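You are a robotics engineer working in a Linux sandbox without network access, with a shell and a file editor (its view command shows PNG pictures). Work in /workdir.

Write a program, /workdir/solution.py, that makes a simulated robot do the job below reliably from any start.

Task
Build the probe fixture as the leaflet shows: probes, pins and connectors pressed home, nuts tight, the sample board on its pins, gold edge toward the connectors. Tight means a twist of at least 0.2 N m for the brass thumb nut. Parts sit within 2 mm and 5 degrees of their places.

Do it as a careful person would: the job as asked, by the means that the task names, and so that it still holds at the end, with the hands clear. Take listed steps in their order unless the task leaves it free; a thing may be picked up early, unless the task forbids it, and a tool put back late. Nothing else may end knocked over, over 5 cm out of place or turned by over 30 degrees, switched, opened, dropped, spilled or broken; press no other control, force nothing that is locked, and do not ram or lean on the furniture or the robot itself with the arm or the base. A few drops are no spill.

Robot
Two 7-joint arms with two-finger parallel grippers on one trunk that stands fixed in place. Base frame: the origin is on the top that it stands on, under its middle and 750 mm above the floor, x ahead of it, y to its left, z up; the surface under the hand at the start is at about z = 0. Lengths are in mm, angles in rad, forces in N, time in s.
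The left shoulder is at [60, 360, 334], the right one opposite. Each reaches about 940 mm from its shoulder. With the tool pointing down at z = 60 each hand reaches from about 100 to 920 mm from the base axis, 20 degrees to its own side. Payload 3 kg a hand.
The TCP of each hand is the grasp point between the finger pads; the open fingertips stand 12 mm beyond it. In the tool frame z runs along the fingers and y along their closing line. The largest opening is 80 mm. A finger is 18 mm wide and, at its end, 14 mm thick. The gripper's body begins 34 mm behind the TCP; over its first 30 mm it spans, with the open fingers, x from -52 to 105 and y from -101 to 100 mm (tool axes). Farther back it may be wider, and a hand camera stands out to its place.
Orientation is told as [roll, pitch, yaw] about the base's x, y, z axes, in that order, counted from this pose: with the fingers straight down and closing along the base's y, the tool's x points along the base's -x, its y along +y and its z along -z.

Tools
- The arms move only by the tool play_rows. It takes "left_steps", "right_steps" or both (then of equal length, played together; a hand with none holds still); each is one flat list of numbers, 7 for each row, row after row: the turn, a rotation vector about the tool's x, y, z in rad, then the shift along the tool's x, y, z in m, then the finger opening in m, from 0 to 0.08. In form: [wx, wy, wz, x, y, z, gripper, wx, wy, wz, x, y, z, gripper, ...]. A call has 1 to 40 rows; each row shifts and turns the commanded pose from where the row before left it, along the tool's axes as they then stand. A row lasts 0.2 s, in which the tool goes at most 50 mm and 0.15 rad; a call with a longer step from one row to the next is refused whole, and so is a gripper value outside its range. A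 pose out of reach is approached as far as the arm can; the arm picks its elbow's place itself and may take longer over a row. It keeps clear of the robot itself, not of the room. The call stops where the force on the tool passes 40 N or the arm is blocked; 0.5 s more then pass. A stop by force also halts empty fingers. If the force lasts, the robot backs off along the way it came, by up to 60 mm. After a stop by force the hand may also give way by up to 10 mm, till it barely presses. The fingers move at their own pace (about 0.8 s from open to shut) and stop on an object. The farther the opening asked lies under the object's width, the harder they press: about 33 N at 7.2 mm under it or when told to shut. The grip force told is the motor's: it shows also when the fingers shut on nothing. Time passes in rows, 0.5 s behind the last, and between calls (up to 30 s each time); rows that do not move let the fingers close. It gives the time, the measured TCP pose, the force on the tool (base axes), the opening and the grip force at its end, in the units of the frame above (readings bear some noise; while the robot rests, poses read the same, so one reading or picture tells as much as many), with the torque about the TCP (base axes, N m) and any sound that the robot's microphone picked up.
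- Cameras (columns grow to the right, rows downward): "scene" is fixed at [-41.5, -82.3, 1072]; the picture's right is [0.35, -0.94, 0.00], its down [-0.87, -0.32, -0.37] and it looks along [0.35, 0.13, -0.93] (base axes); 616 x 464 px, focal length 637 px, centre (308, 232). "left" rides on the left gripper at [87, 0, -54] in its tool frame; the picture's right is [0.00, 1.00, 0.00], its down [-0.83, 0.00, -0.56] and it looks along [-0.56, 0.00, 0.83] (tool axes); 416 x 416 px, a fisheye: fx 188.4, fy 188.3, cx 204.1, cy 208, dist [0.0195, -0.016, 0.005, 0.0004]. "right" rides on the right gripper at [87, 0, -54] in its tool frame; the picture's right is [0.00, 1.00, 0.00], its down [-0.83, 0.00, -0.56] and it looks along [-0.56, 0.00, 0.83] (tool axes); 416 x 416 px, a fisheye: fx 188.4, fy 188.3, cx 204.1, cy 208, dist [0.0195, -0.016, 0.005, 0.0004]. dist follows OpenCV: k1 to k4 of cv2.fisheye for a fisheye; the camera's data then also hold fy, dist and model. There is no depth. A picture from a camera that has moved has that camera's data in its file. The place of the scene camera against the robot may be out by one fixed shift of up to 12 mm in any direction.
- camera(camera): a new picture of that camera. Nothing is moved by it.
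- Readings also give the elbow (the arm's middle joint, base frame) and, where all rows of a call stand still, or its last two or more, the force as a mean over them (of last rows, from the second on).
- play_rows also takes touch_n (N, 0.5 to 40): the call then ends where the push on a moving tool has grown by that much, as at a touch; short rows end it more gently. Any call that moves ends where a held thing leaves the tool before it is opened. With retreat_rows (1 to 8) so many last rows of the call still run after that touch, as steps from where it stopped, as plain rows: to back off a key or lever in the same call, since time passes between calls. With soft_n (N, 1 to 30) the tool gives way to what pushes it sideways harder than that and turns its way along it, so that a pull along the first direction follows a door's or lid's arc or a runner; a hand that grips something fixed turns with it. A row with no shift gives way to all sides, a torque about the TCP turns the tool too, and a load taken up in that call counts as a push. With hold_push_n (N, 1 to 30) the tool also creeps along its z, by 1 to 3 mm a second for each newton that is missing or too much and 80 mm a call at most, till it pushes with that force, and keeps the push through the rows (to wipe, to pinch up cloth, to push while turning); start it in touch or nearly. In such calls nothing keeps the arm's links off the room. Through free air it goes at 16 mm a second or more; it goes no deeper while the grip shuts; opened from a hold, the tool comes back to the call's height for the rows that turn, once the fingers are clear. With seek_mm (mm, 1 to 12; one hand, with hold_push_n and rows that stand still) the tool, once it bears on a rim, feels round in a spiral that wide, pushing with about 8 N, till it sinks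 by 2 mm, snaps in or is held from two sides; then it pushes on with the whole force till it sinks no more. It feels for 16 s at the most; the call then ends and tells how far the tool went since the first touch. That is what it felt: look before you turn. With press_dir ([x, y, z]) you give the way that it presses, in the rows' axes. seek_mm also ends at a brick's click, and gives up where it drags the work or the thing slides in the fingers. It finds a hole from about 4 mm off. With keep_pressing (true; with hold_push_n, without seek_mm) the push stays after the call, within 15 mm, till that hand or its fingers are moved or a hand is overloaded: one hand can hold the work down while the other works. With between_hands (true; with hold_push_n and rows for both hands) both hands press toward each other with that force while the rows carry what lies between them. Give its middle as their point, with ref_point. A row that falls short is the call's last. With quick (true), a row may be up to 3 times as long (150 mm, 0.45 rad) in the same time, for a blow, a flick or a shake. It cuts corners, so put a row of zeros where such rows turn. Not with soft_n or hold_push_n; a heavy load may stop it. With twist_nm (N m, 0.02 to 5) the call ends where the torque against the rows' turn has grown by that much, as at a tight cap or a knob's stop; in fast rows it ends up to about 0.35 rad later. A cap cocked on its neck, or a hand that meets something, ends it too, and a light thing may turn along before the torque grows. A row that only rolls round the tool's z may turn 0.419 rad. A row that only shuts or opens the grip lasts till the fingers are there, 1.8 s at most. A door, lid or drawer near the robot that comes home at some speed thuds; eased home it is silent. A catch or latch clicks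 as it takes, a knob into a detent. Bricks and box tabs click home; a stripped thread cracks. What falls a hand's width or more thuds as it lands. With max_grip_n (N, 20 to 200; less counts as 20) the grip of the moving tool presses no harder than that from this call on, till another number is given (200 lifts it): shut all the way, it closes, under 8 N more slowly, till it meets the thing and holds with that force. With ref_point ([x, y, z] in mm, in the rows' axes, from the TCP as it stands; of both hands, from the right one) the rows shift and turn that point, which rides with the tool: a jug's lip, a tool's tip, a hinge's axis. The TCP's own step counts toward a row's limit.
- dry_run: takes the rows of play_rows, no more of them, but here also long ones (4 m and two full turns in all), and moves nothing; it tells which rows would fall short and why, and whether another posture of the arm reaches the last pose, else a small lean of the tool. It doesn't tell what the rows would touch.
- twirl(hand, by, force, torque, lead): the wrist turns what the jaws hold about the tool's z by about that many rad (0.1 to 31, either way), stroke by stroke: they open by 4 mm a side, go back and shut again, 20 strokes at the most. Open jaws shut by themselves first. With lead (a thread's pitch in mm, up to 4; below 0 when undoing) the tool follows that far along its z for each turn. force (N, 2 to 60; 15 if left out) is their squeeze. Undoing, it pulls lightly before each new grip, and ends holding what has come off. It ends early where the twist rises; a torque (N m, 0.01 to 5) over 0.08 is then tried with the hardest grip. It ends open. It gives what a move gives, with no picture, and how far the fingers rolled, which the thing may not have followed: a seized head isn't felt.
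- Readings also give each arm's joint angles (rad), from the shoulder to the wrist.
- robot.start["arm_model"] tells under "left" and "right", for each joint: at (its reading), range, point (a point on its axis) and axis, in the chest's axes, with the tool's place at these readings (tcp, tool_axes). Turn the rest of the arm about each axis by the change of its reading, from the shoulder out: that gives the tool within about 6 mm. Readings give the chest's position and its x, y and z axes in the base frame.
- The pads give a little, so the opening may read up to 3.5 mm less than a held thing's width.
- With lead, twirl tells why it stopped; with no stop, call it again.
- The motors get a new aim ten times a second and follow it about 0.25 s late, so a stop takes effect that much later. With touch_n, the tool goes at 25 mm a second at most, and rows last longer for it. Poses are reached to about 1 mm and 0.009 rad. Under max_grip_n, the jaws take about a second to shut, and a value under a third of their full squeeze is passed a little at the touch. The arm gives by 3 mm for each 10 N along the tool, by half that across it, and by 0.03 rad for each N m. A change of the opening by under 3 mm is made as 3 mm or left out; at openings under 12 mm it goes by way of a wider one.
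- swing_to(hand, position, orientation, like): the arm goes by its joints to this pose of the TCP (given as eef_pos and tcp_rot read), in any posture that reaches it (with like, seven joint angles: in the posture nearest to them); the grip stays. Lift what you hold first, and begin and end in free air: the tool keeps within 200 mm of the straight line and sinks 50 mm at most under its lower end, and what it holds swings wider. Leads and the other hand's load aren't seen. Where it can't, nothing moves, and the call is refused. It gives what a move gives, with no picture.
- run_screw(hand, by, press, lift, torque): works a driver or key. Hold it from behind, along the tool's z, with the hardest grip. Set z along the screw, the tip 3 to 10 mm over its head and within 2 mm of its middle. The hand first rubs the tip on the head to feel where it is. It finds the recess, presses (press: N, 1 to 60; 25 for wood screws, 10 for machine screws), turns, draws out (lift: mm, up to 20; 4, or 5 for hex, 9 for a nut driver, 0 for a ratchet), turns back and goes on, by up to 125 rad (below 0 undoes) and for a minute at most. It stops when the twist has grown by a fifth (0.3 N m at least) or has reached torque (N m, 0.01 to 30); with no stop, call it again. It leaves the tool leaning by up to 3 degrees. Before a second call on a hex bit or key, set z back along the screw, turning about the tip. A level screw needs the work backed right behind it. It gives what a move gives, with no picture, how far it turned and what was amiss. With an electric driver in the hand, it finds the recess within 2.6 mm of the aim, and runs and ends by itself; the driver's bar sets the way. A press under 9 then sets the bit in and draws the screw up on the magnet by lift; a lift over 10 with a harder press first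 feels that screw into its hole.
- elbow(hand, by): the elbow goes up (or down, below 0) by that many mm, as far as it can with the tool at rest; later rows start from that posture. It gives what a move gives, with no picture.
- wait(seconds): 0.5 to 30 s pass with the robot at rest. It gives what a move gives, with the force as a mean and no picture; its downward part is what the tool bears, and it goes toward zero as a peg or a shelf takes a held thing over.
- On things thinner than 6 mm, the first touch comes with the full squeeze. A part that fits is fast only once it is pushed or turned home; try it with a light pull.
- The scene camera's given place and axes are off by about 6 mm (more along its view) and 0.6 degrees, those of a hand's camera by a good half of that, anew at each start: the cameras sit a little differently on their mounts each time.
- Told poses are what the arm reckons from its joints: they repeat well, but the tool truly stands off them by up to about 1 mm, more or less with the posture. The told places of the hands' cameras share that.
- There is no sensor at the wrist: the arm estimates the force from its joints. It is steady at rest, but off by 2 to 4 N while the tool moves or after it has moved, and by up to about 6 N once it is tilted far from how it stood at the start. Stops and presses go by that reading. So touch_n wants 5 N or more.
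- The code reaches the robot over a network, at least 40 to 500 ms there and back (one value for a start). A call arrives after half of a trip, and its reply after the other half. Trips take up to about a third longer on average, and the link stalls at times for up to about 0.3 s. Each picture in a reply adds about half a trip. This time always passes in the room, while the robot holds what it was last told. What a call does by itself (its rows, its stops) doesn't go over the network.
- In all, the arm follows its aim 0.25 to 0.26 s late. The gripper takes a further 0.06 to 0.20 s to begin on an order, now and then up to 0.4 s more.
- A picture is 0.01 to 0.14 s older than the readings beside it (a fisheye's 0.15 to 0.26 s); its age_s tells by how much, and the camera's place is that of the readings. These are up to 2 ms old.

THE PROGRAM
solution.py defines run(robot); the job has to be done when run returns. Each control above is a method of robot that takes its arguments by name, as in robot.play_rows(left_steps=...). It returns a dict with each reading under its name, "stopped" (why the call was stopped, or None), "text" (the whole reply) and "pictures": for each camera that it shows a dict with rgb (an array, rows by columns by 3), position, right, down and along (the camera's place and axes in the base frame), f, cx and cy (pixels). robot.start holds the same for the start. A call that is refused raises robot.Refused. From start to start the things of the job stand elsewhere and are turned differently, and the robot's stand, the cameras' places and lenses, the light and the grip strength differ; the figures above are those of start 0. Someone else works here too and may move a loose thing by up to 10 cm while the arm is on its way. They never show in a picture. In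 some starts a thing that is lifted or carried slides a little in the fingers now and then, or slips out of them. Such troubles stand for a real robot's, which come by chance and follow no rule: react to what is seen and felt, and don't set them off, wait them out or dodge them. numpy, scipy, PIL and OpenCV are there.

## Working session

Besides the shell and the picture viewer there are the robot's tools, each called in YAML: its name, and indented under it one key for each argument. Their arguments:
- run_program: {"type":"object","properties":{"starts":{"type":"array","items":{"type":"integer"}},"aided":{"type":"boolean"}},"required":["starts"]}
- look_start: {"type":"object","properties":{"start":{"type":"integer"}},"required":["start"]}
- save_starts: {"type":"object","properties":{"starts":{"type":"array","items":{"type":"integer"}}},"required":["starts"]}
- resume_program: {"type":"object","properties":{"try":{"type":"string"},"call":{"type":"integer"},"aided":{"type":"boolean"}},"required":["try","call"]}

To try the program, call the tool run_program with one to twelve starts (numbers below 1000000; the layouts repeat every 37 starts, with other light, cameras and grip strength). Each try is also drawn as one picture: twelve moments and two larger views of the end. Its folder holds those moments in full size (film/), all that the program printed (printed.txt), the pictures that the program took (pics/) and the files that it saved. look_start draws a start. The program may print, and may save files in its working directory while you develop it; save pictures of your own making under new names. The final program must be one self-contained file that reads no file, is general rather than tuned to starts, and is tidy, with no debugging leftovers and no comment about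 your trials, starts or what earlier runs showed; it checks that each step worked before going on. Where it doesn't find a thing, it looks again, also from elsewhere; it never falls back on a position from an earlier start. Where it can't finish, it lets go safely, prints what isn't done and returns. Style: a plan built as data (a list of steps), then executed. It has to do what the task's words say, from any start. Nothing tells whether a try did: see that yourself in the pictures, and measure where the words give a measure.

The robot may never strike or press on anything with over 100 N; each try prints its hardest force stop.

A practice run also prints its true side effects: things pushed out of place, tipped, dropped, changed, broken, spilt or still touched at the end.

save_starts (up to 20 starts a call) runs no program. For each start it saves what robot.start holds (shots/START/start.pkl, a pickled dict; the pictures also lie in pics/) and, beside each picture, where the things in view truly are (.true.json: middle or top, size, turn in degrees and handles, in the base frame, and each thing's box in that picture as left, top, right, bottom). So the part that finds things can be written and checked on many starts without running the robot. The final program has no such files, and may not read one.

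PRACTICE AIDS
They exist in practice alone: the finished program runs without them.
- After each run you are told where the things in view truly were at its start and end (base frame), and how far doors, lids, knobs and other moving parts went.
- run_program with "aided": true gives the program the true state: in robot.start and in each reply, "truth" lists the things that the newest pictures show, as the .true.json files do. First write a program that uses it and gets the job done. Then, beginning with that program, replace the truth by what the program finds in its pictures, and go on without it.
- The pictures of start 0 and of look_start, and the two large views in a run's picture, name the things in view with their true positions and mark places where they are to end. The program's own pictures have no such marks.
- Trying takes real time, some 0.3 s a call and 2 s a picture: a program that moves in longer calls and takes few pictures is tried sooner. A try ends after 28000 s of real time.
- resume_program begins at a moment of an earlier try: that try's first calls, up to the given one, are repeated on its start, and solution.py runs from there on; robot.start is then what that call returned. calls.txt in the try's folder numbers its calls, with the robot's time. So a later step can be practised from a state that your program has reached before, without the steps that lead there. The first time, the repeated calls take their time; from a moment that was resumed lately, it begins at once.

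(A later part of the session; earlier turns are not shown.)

```bash
cd /workdir/w && ls && wc -l src/*.py
```

```text
__pycache__
a.txt
arm1.py
b.txt
ba0.py
ba1.pkl
build.py
cal_013_start1.pkl
cal_013_start12.pkl
cal_013_start17.pkl
cal_013_start2.pkl
cal_013_start20.pkl
cal_013_start24.pkl
cal_013_start26.pkl
cal_013_start28.pkl
cal_013_start3.pkl
cal_013_start6.pkl
cal_013_start8.pkl
cal_013_start9.pkl
cam0.py
drift.py
dv.py
e.py
ed.py
extra.py
found_013_start28.pkl
found_013_start9.pkl
hook.py
ins.py
lg.py
lg.sh
lib0.py
m.png
m2.png
m3.png
mont.py
nuts.py
o1.txt
o2.txt
oldworld
ov_board.pkl
ov_green.pkl
ov_grey.pkl
ov_nut.pkl
ov_pin.pkl
ov_plate.pkl
ov_probe.pkl
ov_spacer.pkl
p0.pkl
pk.py
sh.py
smoke.py
sol.py
src
src_024
src_v0
sv.py
t1.py
t10.py
t11.py
t12.py
t13.py
t14.py
t15.py
t16.py
t17.py
t18.py
t19.py
t2.py
t20.py
t21.py
t22.py
t23.py
t24.py
t25.py
t26.py
t27.py
t28.py
t29.py
t3.py
t30.py
t31.py
t32.py
t33.py
t34.py
t35.py
t36.py
t37.py
t38.py
t39.py
t4.py
t40.py
t41.py
t42.py
t43.py
t44.py
t5.py
t50.py
t51.py
t52.py
t53.py
t54.py
t55.py
t56.py
t57.py
t6.py
t7.py
t8.py
t9.py
tab.py
v.py
v1.py
v2.py
world_013_start1.pkl
world_013_start12.pkl
world_013_start17.pkl
world_013_start2.pkl
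world_013_start20.pkl
world_013_start24.pkl
world_013_start26.pkl
world_013_start28.pkl
world_013_start3.pkl
world_013_start6.pkl
world_013_start8.pkl
world_013_start9.pkl
x1.py
   96 src/10_head.py
  117 src/20_shape.py
  171 src/30_models.py
  177 src/40_view.py
  226 src/50_match.py
  170 src/60_arm.py
  142 src/70_plan.py
  216 src/80_bench.py
  361 src/85_job.py
   36 src/90_plan.py
 1712 total
```

```bash
cd /workdir/w && cat src/10_head.py src/20_shape.py src/30_models.py
```

```text
"""Builds the probe fixture with two arms and their hand cameras.

Lengths are in mm and angles in rad. Things are modelled as a few rods and blocks, whose
edges and colours are matched to the pictures. PLAN, at the end, lists the steps of the job.
"""
from collections import namedtuple
from copy import copy
from dataclasses import dataclass, replace
from functools import lru_cache
from itertools import product

import cv2
import numpy as np
from scipy.spatial.transform import Rotation

# ---------------------------------------------------------------- geometry

X, Y, Z = np.eye(3)


def turn(vector):
    return Rotation.from_rotvec(vector).as_matrix()


def turn_of(matrix):
    return Rotation.from_matrix(matrix).as_rotvec()


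def length(vector):
    return np.linalg.norm(vector, axis=-1)


def unit(vector):
    return vector / (length(vector)[..., None] + 1e-9)


def beyond(vector, leeway):
    """The part of a vector that exceeds the leeway."""
    return unit(vector) * max(0, length(vector) - leeway)


def wrap(angle, period=2 * np.pi):
    return (angle + period / 2) % period - period / 2


def spread(low, high, step):
    """The middles of equal pieces of low..high, none longer than step."""
    count = max(1, int(np.ceil((high - low) / step)))
    return low + (np.arange(count) + 0.5) * (high - low) / count


class Pose:
    """A rigid placement: axes R (as columns) and origin p."""

    def __init__(self, R=np.eye(3), p=(0, 0, 0)):
        self.R, self.p = np.array(R, float), np.array(p, float)

    def __call__(self, points):
        return np.asarray(points) @ self.R.T + self.p

    def __matmul__(self, other):
        return Pose(self.R @ other.R, self(other.p))

    def __add__(self, shift):
        return Pose(self.R, self.p + shift)

    def inverse(self):
        return Pose(self.R.T, -self.R.T @ self.p)

    def turned(self, vector, pivot):
        R = turn(vector)
        return Pose(R @ self.R, R @ (self.p - pivot) + pivot)

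    @property
    def yaw(self):
        return np.arctan2(self.R[1, 0], self.R[0, 0])


def tool_axes(yaw, pitch=0.0, roll=0.0):
    return Rotation.from_euler("xyz", [roll, pitch, yaw]).as_matrix() @ np.diag([-1.0, 1, -1])


def tilt_of(direction):
    """The turn that takes the vertical to a direction."""
    return unit(np.cross(Z, direction)) * np.arccos(np.clip(direction[2], -1, 1))


def angle_between(one, other):
    return np.arccos(np.clip(((one.R * other.R).sum() - 1) / 2, -1, 1))


def around(point, reach):
    """A square area: least and most x, then y."""
    return point[0] - reach, point[0] + reach, point[1] - reach, point[1] + reach


# ---------------------------------------------------------------- shapes

Solid = namedtuple("Solid", "middle half round colour")


def rod(radius, low, high, colour=None, x=0, y=0):
    return Solid((x, y, (low + high) / 2), (radius, radius, (high - low) / 2), True, colour)


def block(long, wide, low, high, colour=None, x=0, y=0):
    return Solid((x, y, (low + high) / 2), (long / 2, wide / 2, (high - low) / 2), False, colour)


def hole(radius, level, x=0, y=0):
    return rod(radius, level, level, None, x, y)


def edges_of(solid, step):
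    """Rows of: place (3), direction (3), the two faces' normals (3, 3), radius, angle from the eye."""
    middle, half, none = np.array(solid.middle, float), np.array(solid.half, float), np.zeros(3)
    if solid.round:
        for side, angle in product((-1, 1) if half[2] else (1 if middle[2] else -1,), spread(0, 2 * np.pi, min(1.0, step / half[0]))):
            yield [*(middle + side * half[2] * Z), *none, *(side * Z), *none, half[0], angle]
        for side, level in product((-1, 1) if half[2] else (), spread(-half[2], half[2], step)):
            yield [*(middle + level * Z), *Z, *Z, *-Z, half[0], side * np.pi / 2]
        return
    for (i, j, k), a, b in product(((0, 1, 2), (1, 2, 0), (2, 0, 1)), (-1, 1), (-1, 1)):
        along, first, second = np.eye(3)[i], a * np.eye(3)[j], b * np.eye(3)[k]
        for t in spread(-half[i], half[i], step * max(1, half[i] / 30)) if half[i] > 2 else ():
            yield [*(middle + t * along + (first + second) * half), *along, *first, *second, 0, 0]


def points_in(solid, step, reach=1.0):
    """A grid of points through the solid, out to the given share of its size."""
    lines = [np.linspace(-h, h, int(np.ceil(2 * h / step)) + 1) for h in np.array(solid.half) * reach]
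    grid = np.array(list(product(*lines)))
    if solid.round:
        grid[:, :2] *= np.minimum(1, solid.half[0] * reach / (length(grid[:, :2]) + 1e-9))[:, None]
    return grid + solid.middle


class Shape:
    """Rods along z and blocks, in a thing's own frame. The first solid is its main body."""

    def __init__(self, *solids, step=3.0, middle=None):
        self.solids = solids
        self.bulk = [s for s in solids if s.half[2] > 0]
        self.middles = np.array([s.middle for s in self.bulk], float)
        self.halves = np.array([s.half for s in self.bulk], float)
        self.round = np.array([s.round for s in self.bulk])
        self.middle = np.array(middle or solids[0].middle, float)
        self.radius = (length(self.middles - self.middle) + length(self.halves)).max()
        self.edges = np.array([row for s in solids for row in edges_of(s, step)], np.float32)
        alike = np.hstack([self.edges[:, 3:13], (self.edges[:, 13] * self.edges[:, 5])[:, None]])
        self.groups = np.concatenate([[0], np.cumsum(np.diff(alike, axis=0).any(1))])
        cloud = np.vstack([points_in(s, max(5, step / 3)) for s in self.bulk])
        self.cloud = cloud[self.gap(cloud) > -0.5]
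        self.core = points_in(solids[0], max(4, max(solids[0].half) / 3), 0.6)
        spots = [(p, s.colour) for s in self.bulk if s.colour
                 for p in points_in(s, max(6, max(s.half) / 3), 0.7 if max(s.half) > 10 else 0.55)]
        self.spots = np.array([p for p, _ in spots], np.float32).reshape(-1, 3)
        self.tints = np.array([colour for _, colour in spots])

    def outline(self, eye, stride=1):
        """Edge points, their directions and which face the eye, for eyes (n, 3) in the own frame."""
        place, direction, first, second = (self.edges[::stride, i:i + 3] for i in (0, 3, 6, 9))
        radius, angle = self.edges[::stride, 12:13], self.edges[::stride, 13]
        sight = eye[:, None] - place
        bearing = np.arctan2(sight[..., 1], sight[..., 0]) + angle
        cos, sin = np.cos(bearing), np.sin(bearing)
        outward, onward = np.stack([cos, sin, 0 * cos], -1), np.stack([-sin, cos, 0 * cos], -1)
        rim = ~direction.any(1)
        facing = ((sight * first).sum(-1) > 0) | ((sight * second).sum(-1) > 0) | (rim & (np.cos(angle) > 0))
        return place + radius * outward, direction + rim[:, None] * onward, facing

    def entries(self, eye, points, grow=0.0):
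        """For each point and solid: at what share of the way from the eye the solid is entered."""
        start, way = eye - self.middles, (points - eye)[:, None] + 1e-7
        half = self.halves + grow
        ends = np.stack([(-half - start) / way, (half - start) / way])
        enter, leave = ends.min(0).max(-1), ends.max(0).min(-1)
        a, b = (way[..., :2] ** 2).sum(-1), (way * start)[..., :2].sum(-1)
        square = b * b - a * ((start[:, :2] ** 2).sum(-1) - half[:, 0] ** 2)
        root = np.sqrt(np.abs(square)) * np.sign(square)
        enter = np.where(self.round, np.maximum(enter, (-b - root) / a), enter)
        leave = np.where(self.round, np.minimum(leave, (-b + root) / a), leave)
        return np.where((enter < leave) & (enter > 0), enter, np.inf)

    def tints_seen(self, eye):
        """For each coloured spot: the colour that the eye meets on the way to it, and where."""
        entries = self.entries(eye, self.spots)
        fronts = eye + np.minimum(entries.min(1), 1)[:, None] * (self.spots - eye)
        return np.array([solid.colour or "" for solid in self.bulk])[entries.argmin(1)], fronts

    def from_above(self, axes):
        """A copy without the edges and spots that mostly lie hidden when it rests with these axes."""
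        eyes = self.middle + np.array([[110 * np.cos(a), 110 * np.sin(a), 200] for a in np.arange(12) * np.pi / 6]) @ axes
        points, _, facing = self.outline(eyes)
        shown = np.array([(self.entries(eye, row, -0.4) >= 1).all(1) for eye, row in zip(eyes, points)])
        spots = np.mean([self.tints_seen(eye)[0] == self.tints for eye in eyes], 0) > 0.45
        seen = copy(self)
        seen.edges = self.edges[(shown & facing).sum(0) > 0.6 * facing.sum(0)]
        seen.spots, seen.tints = self.spots[spots], self.tints[spots]
        return seen

    def lowest(self, pose):
        return (self.middles @ pose.R[2] - self.halves @ np.abs(pose.R[2])).min() + pose.p[2]

    def gap(self, points):
        """The distance of each point from the shape; below zero inside it."""
        offset = np.abs(np.asarray(points)[:, None] - self.middles)
        over = offset - self.halves
        over[:, self.round, 0] = length(offset[:, self.round, :2]) - self.halves[self.round, 0]
        over[:, self.round, 1] = -np.inf
        return (length(np.maximum(over, 0)) + np.minimum(over.max(-1), 0)).min(1)


# ---------------------------------------------------------------- the things

# Colours against the gripper's white: log(R/G), log(B/G), leeway in both, least and most brightness.
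COLOURS = {
    "red": (0.88, -0.07, 0.5, 0.3, 0.2, 2), "blue": (-0.37, 0.48, 0.3, 0.22, 0.2, 2),
    "green": (-0.65, -0.42, 0.45, 0.27, 0.2, 2), "brass": (0.18, -0.6, 0.17, 0.3, 0.2, 2),
    "yellow": (0.12, -0.42, 0.14, 0.2, 0.4, 2), "cyan": (-0.19, 0.03, 0.1, 0.06, 0.55, 2),
    "white": (0.03, -0.06, 0.09, 0.08, 0.65, 2), "grey": (-0.02, 0.0, 0.11, 0.12, 0.3, 0.95),
    "steel": (-0.1, 0.02, 0.24, 0.15, 0.12, 2), "black": (0, 0, 0.4, 0.4, 0.01, 0.47),
    "paper": (0.03, -0.04, 0.11, 0.09, 0.4, 2), "cloth": (0.15, -0.85, 0.15, 0.25, 0.3, 2),
}
FAINT_EDGE = 0.025

BASE_TOP, SOCKET_TOP, STUD_TOP = 35, 46, 79
SOCKETS = {"red": [(-28, 3), (28, 3), (28, 37)], "blue": [(0, 3), (-28, 37), (0, 37)]}
BUSHINGS = [(-56, 20), (56, 20)]
STUDS = [(-86, -18), (86, 58), (86, -18), (-86, 58)]

BASE = Shape(
    block(227, 168, 0, BASE_TOP, "cyan"),
    *[solid for colour, places in SOCKETS.items() for x, y in places
      for solid in (rod(5, BASE_TOP, SOCKET_TOP, colour, x, y), hole(2, SOCKET_TOP, x, y))],
    *[solid for x, y in BUSHINGS for solid in (rod(7, BASE_TOP, SOCKET_TOP, None, x, y), hole(3.7, SOCKET_TOP, x, y))],
    *[rod(3.9, BASE_TOP, STUD_TOP, None, x, y) for x, y in STUDS],
    block(40, 10, BASE_TOP, SOCKET_TOP, "black", -45, -66), block(30, 10, BASE_TOP, SOCKET_TOP, "black", 45, -66), step=4)

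PROBE_RACKS = list(product((-75, -25, 25), (-92, -46), [9]))
PIN_RACKS = [(75, -92, 9), (75, -46, 9)]
CONNECTOR_RACKS = {44: (-45, 92, 11), 34: (47, 92, 11)}
TRAY = Shape(
    block(200, 230, 0, 7, "grey"), *[rod(5.8, 7, 19, "black", x, y) for x, y, _ in PROBE_RACKS],
    *[rod(8, 7, 19, "black", x, y) for x, y, _ in PIN_RACKS], *[rod(3, 7, 19, None, x, 46) for x in (-75, -25, 25, 75)],
    *[block(long + 1.4, 14.3, 7, 21, "black", x, y) for long, (x, y, _) in CONNECTOR_RACKS.items()], step=4)

PLATE = Shape(
    block(204, 104, 0, 5, "yellow"), *[block(42.6, 9, 5, 18, "black", y=side * 45) for side in (-1, 1)],
    *[hole(4.1, 5, x, y - 20) for x, y in STUDS], *[hole(6.3, 5, x, y - 20) for x, y in BUSHINGS],
    *[hole(2.3, 5, x, y - 20) for places in SOCKETS.values() for x, y in places], step=4)
BOARD = Shape(
    block(136, 55.6, 0, 2.2, "green"), block(26.4, 27.8, 2.2, 18.3, "black", y=4),
    block(102.6, 6.8, 1.8, 2.7, "yellow", y=-24.4), block(18.5, 12.6, 2.2, 11.5, "white", 34, 15),
    *[hole(2.5, 2.2, x, y - 20) for x, y in BUSHINGS], step=4)
LEAFLET = Shape(block(420, 305, -2, 0, "paper", y=152.5), step=3, middle=(0, 30, -1))
LEAFLET_STAND = Shape(block(450, 320, -140, 0, "paper", y=155), step=50)
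PIN = Shape(rod(5.9, 10, 47, "steel"), rod(3.5, 0.5, 10), rod(2.2, 47, 55))
SPACER = Shape(rod(8.8, 0, 29, "white"), hole(4.1, 29), hole(4.1, 0))
NUT = Shape(rod(12.4, 4, 15.4, "brass"), rod(7.5, 0, 4, "brass"), hole(4.2, 15.4), hole(4.2, 0))


def probe(colour):
    return Shape(rod(5.4, 10, 24, colour), rod(1.5, 1.2, 10), rod(1.4, 24, 44))


def connector(long, colour):
    return Shape(block(long - 0.4, 12.7, 8.5, 28, colour), block(long - 7.5, 6, 0, 8.5, "black"))


@lru_cache(None)
def hand(narrow, wide):
    """The gripper in its tool frame. Each finger fills its way between the two openings."""
    fingers = [block(20, thick + (wide - narrow) / 2, low, high, y=side * (thick + (wide + narrow) / 2) / 2)
               for thick, low, high in ((14, -8, 12), (21, -18, -8), (29, -34, -18)) for side in (-1, 1)]
    return Shape(*fingers, block(44, 204, -110, -34), block(27, 34, -80, -45, x=-38.5),
                 block(38, 34, -85, -49, x=91), rod(48, -260, -110), step=20)


MOUNT = Pose(Rotation.from_euler("zy", [np.pi / 2, -0.5968]).as_matrix(), (86.55, 0, -53.35))
PADS = Shape(*[block(17.8, 9, -6.3, 8.6, "black", y=side * 44.5) for side in (-1, 1)], step=2)

# A way to rest: its axes, the turn about the vertical after which it looks the same (0: any),
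# how far it may lean, the level of its foot where that is certain, and the least score to be believed.
Stance = namedtuple("Stance", "axes period lean level least", defaults=(1.0, None, 0.28))

# A way to be held: the tool's pose in the part's frame, the width between the pads, and how poor a hold it is
# (None: a makeshift, in which the part shifts as the fingers shut).
Grip = namedtuple("Grip", "pose width cost")


def tipped(*degrees, axis=Y):
    return [Stance(turn(axis * np.radians(angle)), 2 * np.pi, least=0.37) for angle in degrees]


def upright(lean):
    return Stance(np.eye(3), 0, lean)


def grips(width, points, yaw=0.0, pitch=0.0, roll=0.0, backs=(0, 3.5), cost=0.0):
    """Grips at each of the points, best first: leaning or not, drawn back or not, the camera on either side."""
    leans = np.radians([0, 15, -15, 30, -30, 45, -45])
    for (rank, point), lean, back, way in product(enumerate(points), leans, backs, (0, np.pi)):
        R = tool_axes(yaw, pitch, roll) @ turn(lean * Y) @ turn(way * Z)
        yield Grip(Pose(R, point - back * R[:, 2]), width, cost + 0.7 * rank + 3 * abs(lean) + 0.25 * back)


def side_grips(width, *levels, yaw=0.0, cost=0.5):
    return grips(width, [level * Z for level in levels], yaw, np.pi / 2, backs=(0, 4, 7), cost=cost)


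def deep_grips(width, point):
    """Grips in which the fingertips all but reach the level of the point."""
    return [grip._replace(pose=grip.pose + abs(grip.pose.R[2]) @ (10, 0, 12.6) * Z) for grip in grips(width, [point], backs=[0])]


def spins(count):
    return [Pose(turn(2 * np.pi * i / count * Z)) for i in range(count)]


@dataclass(eq=False)
class Kind:
    """twins: the turns that leave it as it was; racks: its places on the tray; shown: the share of it that shows;
    lean: how far the tool may lean against it while it is put on."""
    name: str
    shape: Shape
    count: int
    stances: list
    twins: list = ()
    grips: list = ()
    racks: list = ()
    shown: float = 1.0
    lean: float = 1.0

    def __post_init__(self):
        def fits(grip):
            fingers = hand(grip.width + 5, grip.width + 12)
            return (fingers.gap(grip.pose.inverse()(self.shape.cloud)).min() > 0.5
                    and self.shape.gap(grip.pose(fingers.cloud)).min() > 0.3)

        self.round = self.shape.solids[0].round
        self.grips = sorted(filter(fits, self.grips), key=lambda grip: grip.cost)

    def goes_on_in(self, grip):
        return abs(grip.pose.R[2, 2]) > np.cos(self.lean)


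def probe_kind(colour):
    return Kind(f"{colour} probe", probe(colour), 3, [*tipped(90), upright(0.2), *tipped(45, 135)], spins(24),
                [*grips(11, [24.5 * Z], backs=(0, 2.5, 5)), *side_grips(11, 17, 6)], PROBE_RACKS)


def connector_kind(colour, long):
    along = [x * X for x in (0, long / 2 - 9, 9 - long / 2)]
    return Kind(f"{colour} connector", connector(long, colour), 1,
                [Stance(np.eye(3), np.pi, 0.2), *tipped(90, 45, axis=X), *tipped(90, 180, 45), *tipped(135, axis=X)], spins(2),
                [*grips(13, [25 * Z + x for x in along], backs=(0, 3, 6)), *grips(long, [25 * Z], np.pi / 2, cost=1),
                 *side_grips(long, 16, 11, yaw=np.pi / 2), *grips(13, [12 * Z + along[2]], pitch=np.pi / 2, cost=1),
                 *grips(13, [12 * Z], pitch=np.pi, cost=1), *grips(long, [12 * Z], np.pi / 2, np.pi, cost=1),
                 *grips(28, [14 * Z + x for x in along], roll=np.pi / 2, backs=(4, 7), cost=1)],
                [CONNECTOR_RACKS[long]])


FLAT = Stance(np.eye(3), 2 * np.pi, 0, 0)
KINDS = {kind.name: kind for kind in (
    Kind("base", BASE, 1, [FLAT]),
    Kind("leaflet", LEAFLET, 1, [Stance(turn(-Z * np.pi / 2) @ turn(X * np.pi / 3), 1.2, 0, 4)], shown=0.8),
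    Kind("plate", PLATE, 1, [Stance(np.eye(3), np.pi)], spins(2), deep_grips(10, (0, 45, 5))),
    Kind("board", BOARD, 1, [Stance(np.eye(3), 2 * np.pi)], spins(1),
         [*grips(28, [(0, 4, 15.5)], backs=(0, 3, 6)), *grips(27, [(0, -4, 15.5)], np.pi / 2, backs=(0, 3, 6), cost=1.5)]),
    Kind("tray", TRAY, 1, [FLAT], shown=0.45),
    probe_kind("red"), probe_kind("blue"),
    Kind("pin", PIN, 2, [*tipped(90), upright(0.2)._replace(least=0.33), *tipped(45, 135)], spins(24),
         [*grips(12, [36 * Z, 42 * Z]), *side_grips(12, 28, 16)], PIN_RACKS),
    Kind("nut", NUT, 4, [upright(0.3), *tipped(90, 40, 135, 180)], spins(24),
         [*grips(25, [15.5 * Z]), *side_grips(25, 10), *grips(25, [2.5 * Z], pitch=np.pi, cost=1)], lean=0.1),
    Kind("spacer", SPACER, 4, [upright(0.1), Stance(turn(Y * np.pi / 2), np.pi, least=0.33), *tipped(35)],
         spins(24) + [Pose(turn(np.pi * Y), 29 * Z) @ spin for spin in spins(24)],
         [*grips(17, [27 * Z, 30 * Z]), *side_grips(17, 14.5, 6),
          *grips(29, [(x, 0, 14.5) for x in (0, 5, -5)], roll=np.pi / 2, backs=(4,), cost=1)], shown=0.7),
    connector_kind("green", 34), connector_kind("grey", 44),
)}
```

```bash
cd /workdir/w && cat src/60_arm.py src/70_plan.py
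```

```text
# ---------------------------------------------------------------- the arms

CARRY, ROLL = 160, 0.41

# Outer points of the hand and the wrist, and how far each must stay from the other arm's column and from the mast.
BULGES = np.array([(0, 100, -70), (0, -100, -70), (105, 0, -70), (0, 0, -207)])
BULGE_ROOM = np.array([(122, 68), (122, 68), (122, 68), (194, 98)])


class Mishap(Exception):
    """Something went otherwise than planned; the step can be tried again."""


class Arm:
    """One arm: where it is and where it is told to be, what it holds, and its camera."""

    def __init__(self, robot, side):
        self.robot, self.side, self.sign = robot, side, 1 if side == "left" else -1
        self.shoulder = np.add(robot.start["arm_model"][side]["point"][0], robot.start["chest position"])
        self.rest = Pose(tool_axes(0), self.shoulder + [200, 380 * self.sign, 6])
        self.columns = np.array([self.shoulder[:2] * [1, -1] - [14, 0], [self.shoulder[0] - 100, 0]])
        self.read(robot.start)
        self.aim, self.opening = self.pose, 80
        self.mount, self.white = MOUNT, None
        self.held, self.grip = None, None
        self.shunned = []

    def read(self, reply):
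        roll, pitch, yaw = reply[f"{self.side}_tcp_rot"]
        self.pose = Pose(tool_axes(yaw, pitch, roll), reply[f"{self.side}_eef_pos"])
        self.gap, self.joints = reply[f"{self.side}_opening"], reply[f"{self.side}_joint angles"]

    @property
    def resting(self):
        return length(self.aim.p - self.rest.p) < 10

    def bearing(self, pose):
        """The tool's tilt, its yaw without the tilt, and how far that yaw is from the middle of the wrist's range."""
        tilt = tilt_of(-pose.R[:, 2])
        x, y, _ = pose.p - self.shoulder
        middle = np.arctan2(y, x) - self.sign * np.pi / 4
        twist = wrap(Pose(turn(-tilt) @ pose.R).yaw + np.pi - middle)
        return tilt, middle + twist, twist

    def strain(self, pose):
        """How hard it is to come down to a pose: near zero at ease, large at a limit of the joints."""
        tilt, _, twist = self.bearing(pose)
        down = pose.R[:, 2]
        wrists = pose.p + np.linspace(0, max(0, CARRY - pose.p[2]), 4)[:, None] * Z - 207 * down - self.shoulder
        spans = np.hypot(wrists @ down, length(np.cross(wrists, down)) - 88)
        room = length(pose(BULGES)[:, None, :2] - self.columns) - BULGE_ROOM
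        excess = [(215 - spans.min()) / 14, (spans.max() - 675) / 12, (abs(twist) - 2.1) / 0.2, (20 - room.min()) / 6,
                  (-self.sign * pose.p[1] - 300) / 25]
        failed = sum(np.exp(-(length(pose.p - other.p) / 35) ** 2 - (angle_between(pose, other) / 0.45) ** 2)
                     for other in self.shunned)
        return np.exp(np.minimum(excess, 9)).sum() + 10 * failed + 0.1 * abs(twist)

    def route(self, target, height):
        """Poses that lead up, across and over the target, around the shoulder and within the wrist's range."""
        ends = []
        for pose in (self.aim, target):
            tilt, yaw, _ = self.bearing(pose)
            ends.append([*pose.p[:2] - self.shoulder[:2], max(pose.p[2], height), yaw, *tilt])
        ends = np.array(ends)
        change, nearest_end = ends[1] - ends[0], min(330, *length(ends[:, :2]))
        count = int(max(length(change[:3]) / 44, (abs(change[3]) + length(change[4:])) / 0.14)) + 2
        poses = []
        for x, y, z, yaw, *tilt in np.linspace(*ends, count):
            flat = np.array([x, y]) * max(1, nearest_end / np.hypot(x, y))
            poses.append(Pose(turn(tilt) @ tool_axes(yaw), [*flat + self.shoulder[:2], z]))
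        return [poses[0], *poses, poses[-1]]

    def rows(self, poses, step, swing):
        """Rows that lead through the poses, none longer than step and swing. A mere roll may be as long as ROLL."""
        rows = []
        for start, end in zip([self.aim, *poses], poses):
            vector, shift = turn_of(start.R.T @ end.R), start.R.T @ (end.p - start.p)
            rolls = length(shift) < 0.9 and length(vector[:2]) < 0.05
            count = int(max(length(shift) / step, length(vector) / max(swing, ROLL * rolls))) + 1
            rows += [[*vector / count, *turn(-vector * i / count) @ shift / count / 1000, self.opening / 1000]
                     for i in range(count)]
        return np.array(rows)

    def steps(self, rows):
        return {f"{self.side}_steps": rows.ravel().tolist()}

    def reaches(self, poses):
        rows = self.rows(poses[:-1][::1 + len(poses) // 12] + poses[-1:], 200, 1.5)
        return "fall short" not in self.robot.dry_run(**self.steps(rows))["text"]

    def play(self, poses, step=46, strict=True, **options):
        """Leads the tool through the poses. Tells whether one of the options stopped it, and what was heard.

        If strict, it is a Mishap to fall short or to be stopped otherwise.
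        """
        rows, end = self.rows(poses, step, 0.145), poses[-1]
        for part in np.array_split(rows, (len(rows) + 39) // 40):
            reply = self.robot.play_rows(**self.steps(part), **options)
            self.read(reply)
            short = "out of reach" in reply["text"]
            if reply["stopped"] or short:
                break
        if reply["stopped"] or short or "hold_push_n" in options:
            self.aim = self.pose
        elif length(end.p - self.aim.p) > 25:
            self.aim = end.turned(beyond(turn_of(self.pose.R @ end.R.T), 0.012), end.p) + beyond(self.pose.p - end.p, 0.8)
        else:
            self.aim = end
        if self.held:
            self.held.pose = self.pose @ self.grip.pose.inverse()
            if self.gap < self.grip.width / 2:
                thing, self.held = self.held, None
                thing.score = 0
                raise Mishap(f"the {thing.kind.name} slipped out of the fingers")
        if strict and (short or (reply["stopped"] and not options)):
            self.shunned.append(end)
            raise Mishap(f"the {self.side} arm {'fell short' if short else 'was stopped on its way'}")
        return bool(reply["stopped"]), reply["text"]

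    def unwind(self):
        """Rises, and brings the elbow back over the line from the shoulder to the hand. If hemmed in, it swings free."""
        self.play([self.aim + max(0, CARRY - self.aim.p[2]) * Z], strict=False)
        target = self.aim if self.aim.p[2] > CARRY - 5 else Pose(self.aim.R, (340, 100 * self.sign, 300))
        _, yaw, twist = self.bearing(target)
        like = np.array(self.joints) * [0, 1, 0, 1, 1, 1, 0]
        like[[0, 6]] = self.sign * np.array([twist - yaw, twist]) - np.pi / 4
        angles = Rotation.from_matrix(target.R @ tool_axes(0)).as_euler("xyz")
        try:
            self.read(self.robot.swing_to(hand=self.side, position=target.p.tolist(), orientation=angles.tolist(), like=like.tolist()))
            self.aim = target
        except self.robot.Refused as refusal:
            print(f"The {self.side} arm keeps its posture: {refusal}")

    def go(self, target, **options):
        return self.play([target, target], **options)

    def open(self, opening):
        self.opening, self.held = min(80, opening), None
        self.play([self.aim], strict=False)

    def shut(self):
        self.opening = 0
        self.play([self.aim], strict=False)

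    def shove(self, force, depth):
        """Pushes down by this depth with about this force. Tells what was heard.

        Under the load the arm gives way upward and, the more it is stretched, outward; the rows make up for both.
        """
        outward = (self.aim.p - self.shoulder) * [1, 1, 0]
        give = 0.3 * force * (Z + unit(outward) * np.interp(length(outward), (240, 380), (0, 0.3)))
        poses = [self.aim + (-share * give - down * Z) for share, down in ((0.6, 0), (0.7, depth), (1.1, depth), (1.1, depth))]
        return self.play(poses, step=1.2, touch_n=force + 4)[1]

    def seek(self, force, width):
        """Feels round for a hole, pushing down. Tells what was heard."""
        return self.play([self.aim] * 8, hold_push_n=force, press_dir=(-self.aim.R[2]).tolist(), seek_mm=width)[1]

    def shoot(self):
        return self.robot.camera(camera=self.side)["pictures"][self.side], self.pose, round(self.gap)

    def view(self, picture, pose, gap):
        view = View(picture, pose @ self.mount, self.white)
        view.cover(hand(gap, gap), pose, grow=0.5)
        return view

    def look(self):
        return self.view(*self.shoot())


# ---------------------------------------------------------------- choosing grips

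TOO_HARD = 25
FIXED = "base", "tray"

# One way to have a part in hand: the part's pose, and by how much the fingers open around it.
Hold = namedtuple("Hold", "cost arm grip pose play")


class Surroundings:
    """What stands near a place, as points, to tell how cramped the hand would be there."""

    def __init__(self, place, things, bulky):
        groups = [(thing.pose(thing.shape.cloud), 1.3 if thing.kind.name in FIXED else 2.0 if thing.seat else 3.0, thing)
                  for thing in things if length(thing.middle - place) < thing.shape.radius + 300] + [(bulky, 8.0, None)]
        groups = [(points[(length((points - place)[:, :2]) < 260) & (points[:, 2] > place[2] - 70)], *rest)
                  for points, *rest in groups]
        self.points = np.vstack([points for points, _, _ in groups])
        self.owners = np.repeat(np.arange(len(groups)), [len(points) for points, _, _ in groups])
        self.margins, self.things = np.array([group[1] for group in groups]), [group[2] for group in groups]

    def costs(self, shape, tool):
        """For each neighbour, a cost that grows as the hand comes near it."""
        points = tool.inverse()(self.points)
        depth, across = points[:, 2], length(points[:, :2])
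        near = (depth < 25) & (across < np.where(depth < -20, 135, 75))
        gaps = np.full(len(self.things), 100.0)
        np.minimum.at(gaps, self.owners[near], shape.gap(points[near]))
        costs = 4 * np.exp(-gaps / self.margins)
        costs[-1] = min(costs[-1], 10)
        return costs

    def cramp(self, shape, tool):
        return self.costs(shape, tool).sum() + np.exp(min(9, -shape.lowest(tool) / 0.7))


def tilt_cost(tool):
    return 3 * max(0, 1 + tool.R[2, 2]) ** 0.5 + (TOO_HARD if tool.R[2, 2] > -0.6 else 0)


def holds(arms, grip, poses, surroundings, plays):
    """For each arm that can, the cheapest way to have a part in this grip at one of the poses."""
    best = {}
    for pose in poses:
        tool = pose @ grip.pose
        if tilt_cost(tool) > TOO_HARD:
            continue
        costs = {arm: arm.strain(tool) + tilt_cost(tool) + 0.3 * arm.resting for arm in arms}
        for rank, play in enumerate(plays):
            hopeful = [arm for arm in arms if costs[arm] + rank < (best[arm].cost if arm in best else TOO_HARD)]
            cramp = hopeful and surroundings.cramp(hand(grip.width, grip.width + play), tool)
            for arm in hopeful:
                if costs[arm] + rank + cramp < (best[arm].cost if arm in best else TOO_HARD):
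                    best[arm] = Hold(costs[arm] + rank + cramp, arm, grip, pose, play)
    return list(best.values())


def snatch(arms, thing, surroundings):
    """The cheapest hold of any sort, straight or askew, by which a cramped part can at least be taken out."""
    cloud, (long, *_, high) = thing.pose(thing.shape.cloud), thing.shape.halves[0]
    line = long * X if long > high else high * Z

    def hold(values):
        along, across, back, yaw, pitch, roll = values
        R = turn(yaw * Z) @ tool_axes(0, pitch, roll)
        tool = Pose(R, thing.pose(thing.shape.middle + np.sin(along) * line) + R @ [7 * np.sin(across), 0, -2 - 5.5 * np.sin(back)])
        x, y, z = tool.inverse()(cloud).T
        between = y[(abs(x) < 11) & (z < 14)]
        tool, width = tool + R[:, 1] * (between.min() + between.max()) / 2, round(np.ptp(between)) + 1
        closing = abs(R[:, 1] @ thing.pose.R)
        skew = np.arccos(min(1, max(length(closing[:2]), closing[2]) if thing.kind.round else closing.max()))
        cost = (20 * skew ** 2 + np.sin(along) ** 2 + np.sin(across) ** 2 + np.sin(back) + width / 12 + tilt_cost(tool)
                + surroundings.cramp(hand(width - 4, width + 3), tool) + TOO_HARD * (width > 70))
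        grip = Grip(thing.pose.inverse() @ tool, width, None)
        return min((Hold(cost + arm.strain(tool), arm, grip, thing.pose, 4) for arm in arms), key=lambda one: one.cost), values

    random = np.random.default_rng(0)
    tried = [hold(random.normal(size=6) * [2, 2, 2, 9, 0.35, 0.15]) for _ in range(600)]
    for size in (0.4, 0.25, 0.15, 0.1, 0.05):
        tried = sorted(tried, key=lambda trial: trial[0].cost)[:12]
        tried += [hold(values + size * random.normal(size=6) * [2, 2, 2, 1, 0.6, 0.4]) for _, values in tried * 15]
    return min((one for one, _ in tried), key=lambda one: one.cost)


def clash(one, other, pose):
    """Whether two hands come too near, the other one at this pose in the frame of the one."""
    return any((a.gap(b_pose(b.cloud)) < np.where(b.cloud[:, 2] > -34.5, 0.5, 3)).any()
               for a, b, b_pose in ((one, other, pose), (other, one, pose.inverse())))


def meeting(giver, given, taker, taken, twins):
    """Where two arms can hold one part in these grips: the cost, the giver's pose, and the part's twin for the taker."""
    best = TOO_HARD, None, None
    giving, taking = hand(given.width, given.width + 7), hand(taken.width, taken.width + 10)
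    for twin in twins:
        other = given.pose.inverse() @ twin @ taken.pose
        if any(clash(giving, taking, other + apart) for apart in (0, -25 * other.R[:, 2], -55 * other.R[:, 2], 25 * Z, 60 * Z)):
            continue
        toward = unit(Z - other.R[:, 2]) * -giver.sign
        side = unit(np.cross(toward, X if abs(toward[0]) < 0.9 else Y))
        for swing, roll in product((0, 0.5, -0.5), np.arange(12) * np.pi / 6):
            R = turn(swing * Z) @ turn(roll * Y) @ np.array([side, toward, np.cross(side, toward)])
            tool = Pose(R, (350, 0, 260))
            cost = sum(arm.strain(pose) + 2 * (1 + pose.R[2, 2]) ** 2 for arm, pose in ((giver, tool), (taker, tool @ other)))
            best = min(best, (cost + abs(swing), tool, twin), key=lambda choice: choice[0])
    return best


# How a part gets to its seat: straight, through the other hand (with place and tool), or by way of a free spot.
Way = namedtuple("Way", "cost thing pick place tool twin", defaults=(None, None, None))


def best_way(arms, thing, seat, at_thing, at_seat, bound):
    """The cheapest way to bring a thing to the seat, if one costs less than the bound."""
    kind, best, picks, places = thing.kind, Way(bound, None, None), [], []
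    here, there = ([pose @ twin for twin in kind.twins] for pose in (thing.pose, seat))
    for grip in kind.grips:
        if grip.cost + 1 > best.cost:
            break
        taken = holds(arms, grip, here, at_thing, (13, 7))
        put = holds(arms, grip, there, at_seat, (7,)) if kind.goes_on_in(grip) else []
        picks, places = picks + taken, places + put
        for pick, place in product(taken, put):
            if pick.arm is place.arm and grip.cost + pick.cost + place.cost < best.cost:
                best = Way(grip.cost + pick.cost + place.cost, thing, pick, place)
    pairs = [(4 + pick.cost + pick.grip.cost + place.cost + place.grip.cost, pick, place)
             for pick, place in product(picks, places) if pick.arm is not place.arm and kind.shape.radius < 50]
    for cost, pick, place in sorted(pairs, key=lambda pair: pair[0])[:1500]:
        if cost + 1 > best.cost:
            break
        extra, tool, twin = meeting(pick.arm, pick.grip, place.arm, place.grip, kind.twins[::3] if kind.round else kind.twins)
        if tool and cost + extra < best.cost:
            best = Way(cost + extra, thing, pick, place, tool, twin)
    for pick in picks:
        if 15 + pick.cost + pick.grip.cost < best.cost:
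            best = Way(15 + pick.cost + pick.grip.cost, thing, pick)
    if best.cost > 20 and kind.shape.radius < 50:
        pick = snatch(arms, thing, at_thing)
        best = min(best, Way(17 + pick.cost, thing, pick), key=lambda way: way.cost)
    return best
```

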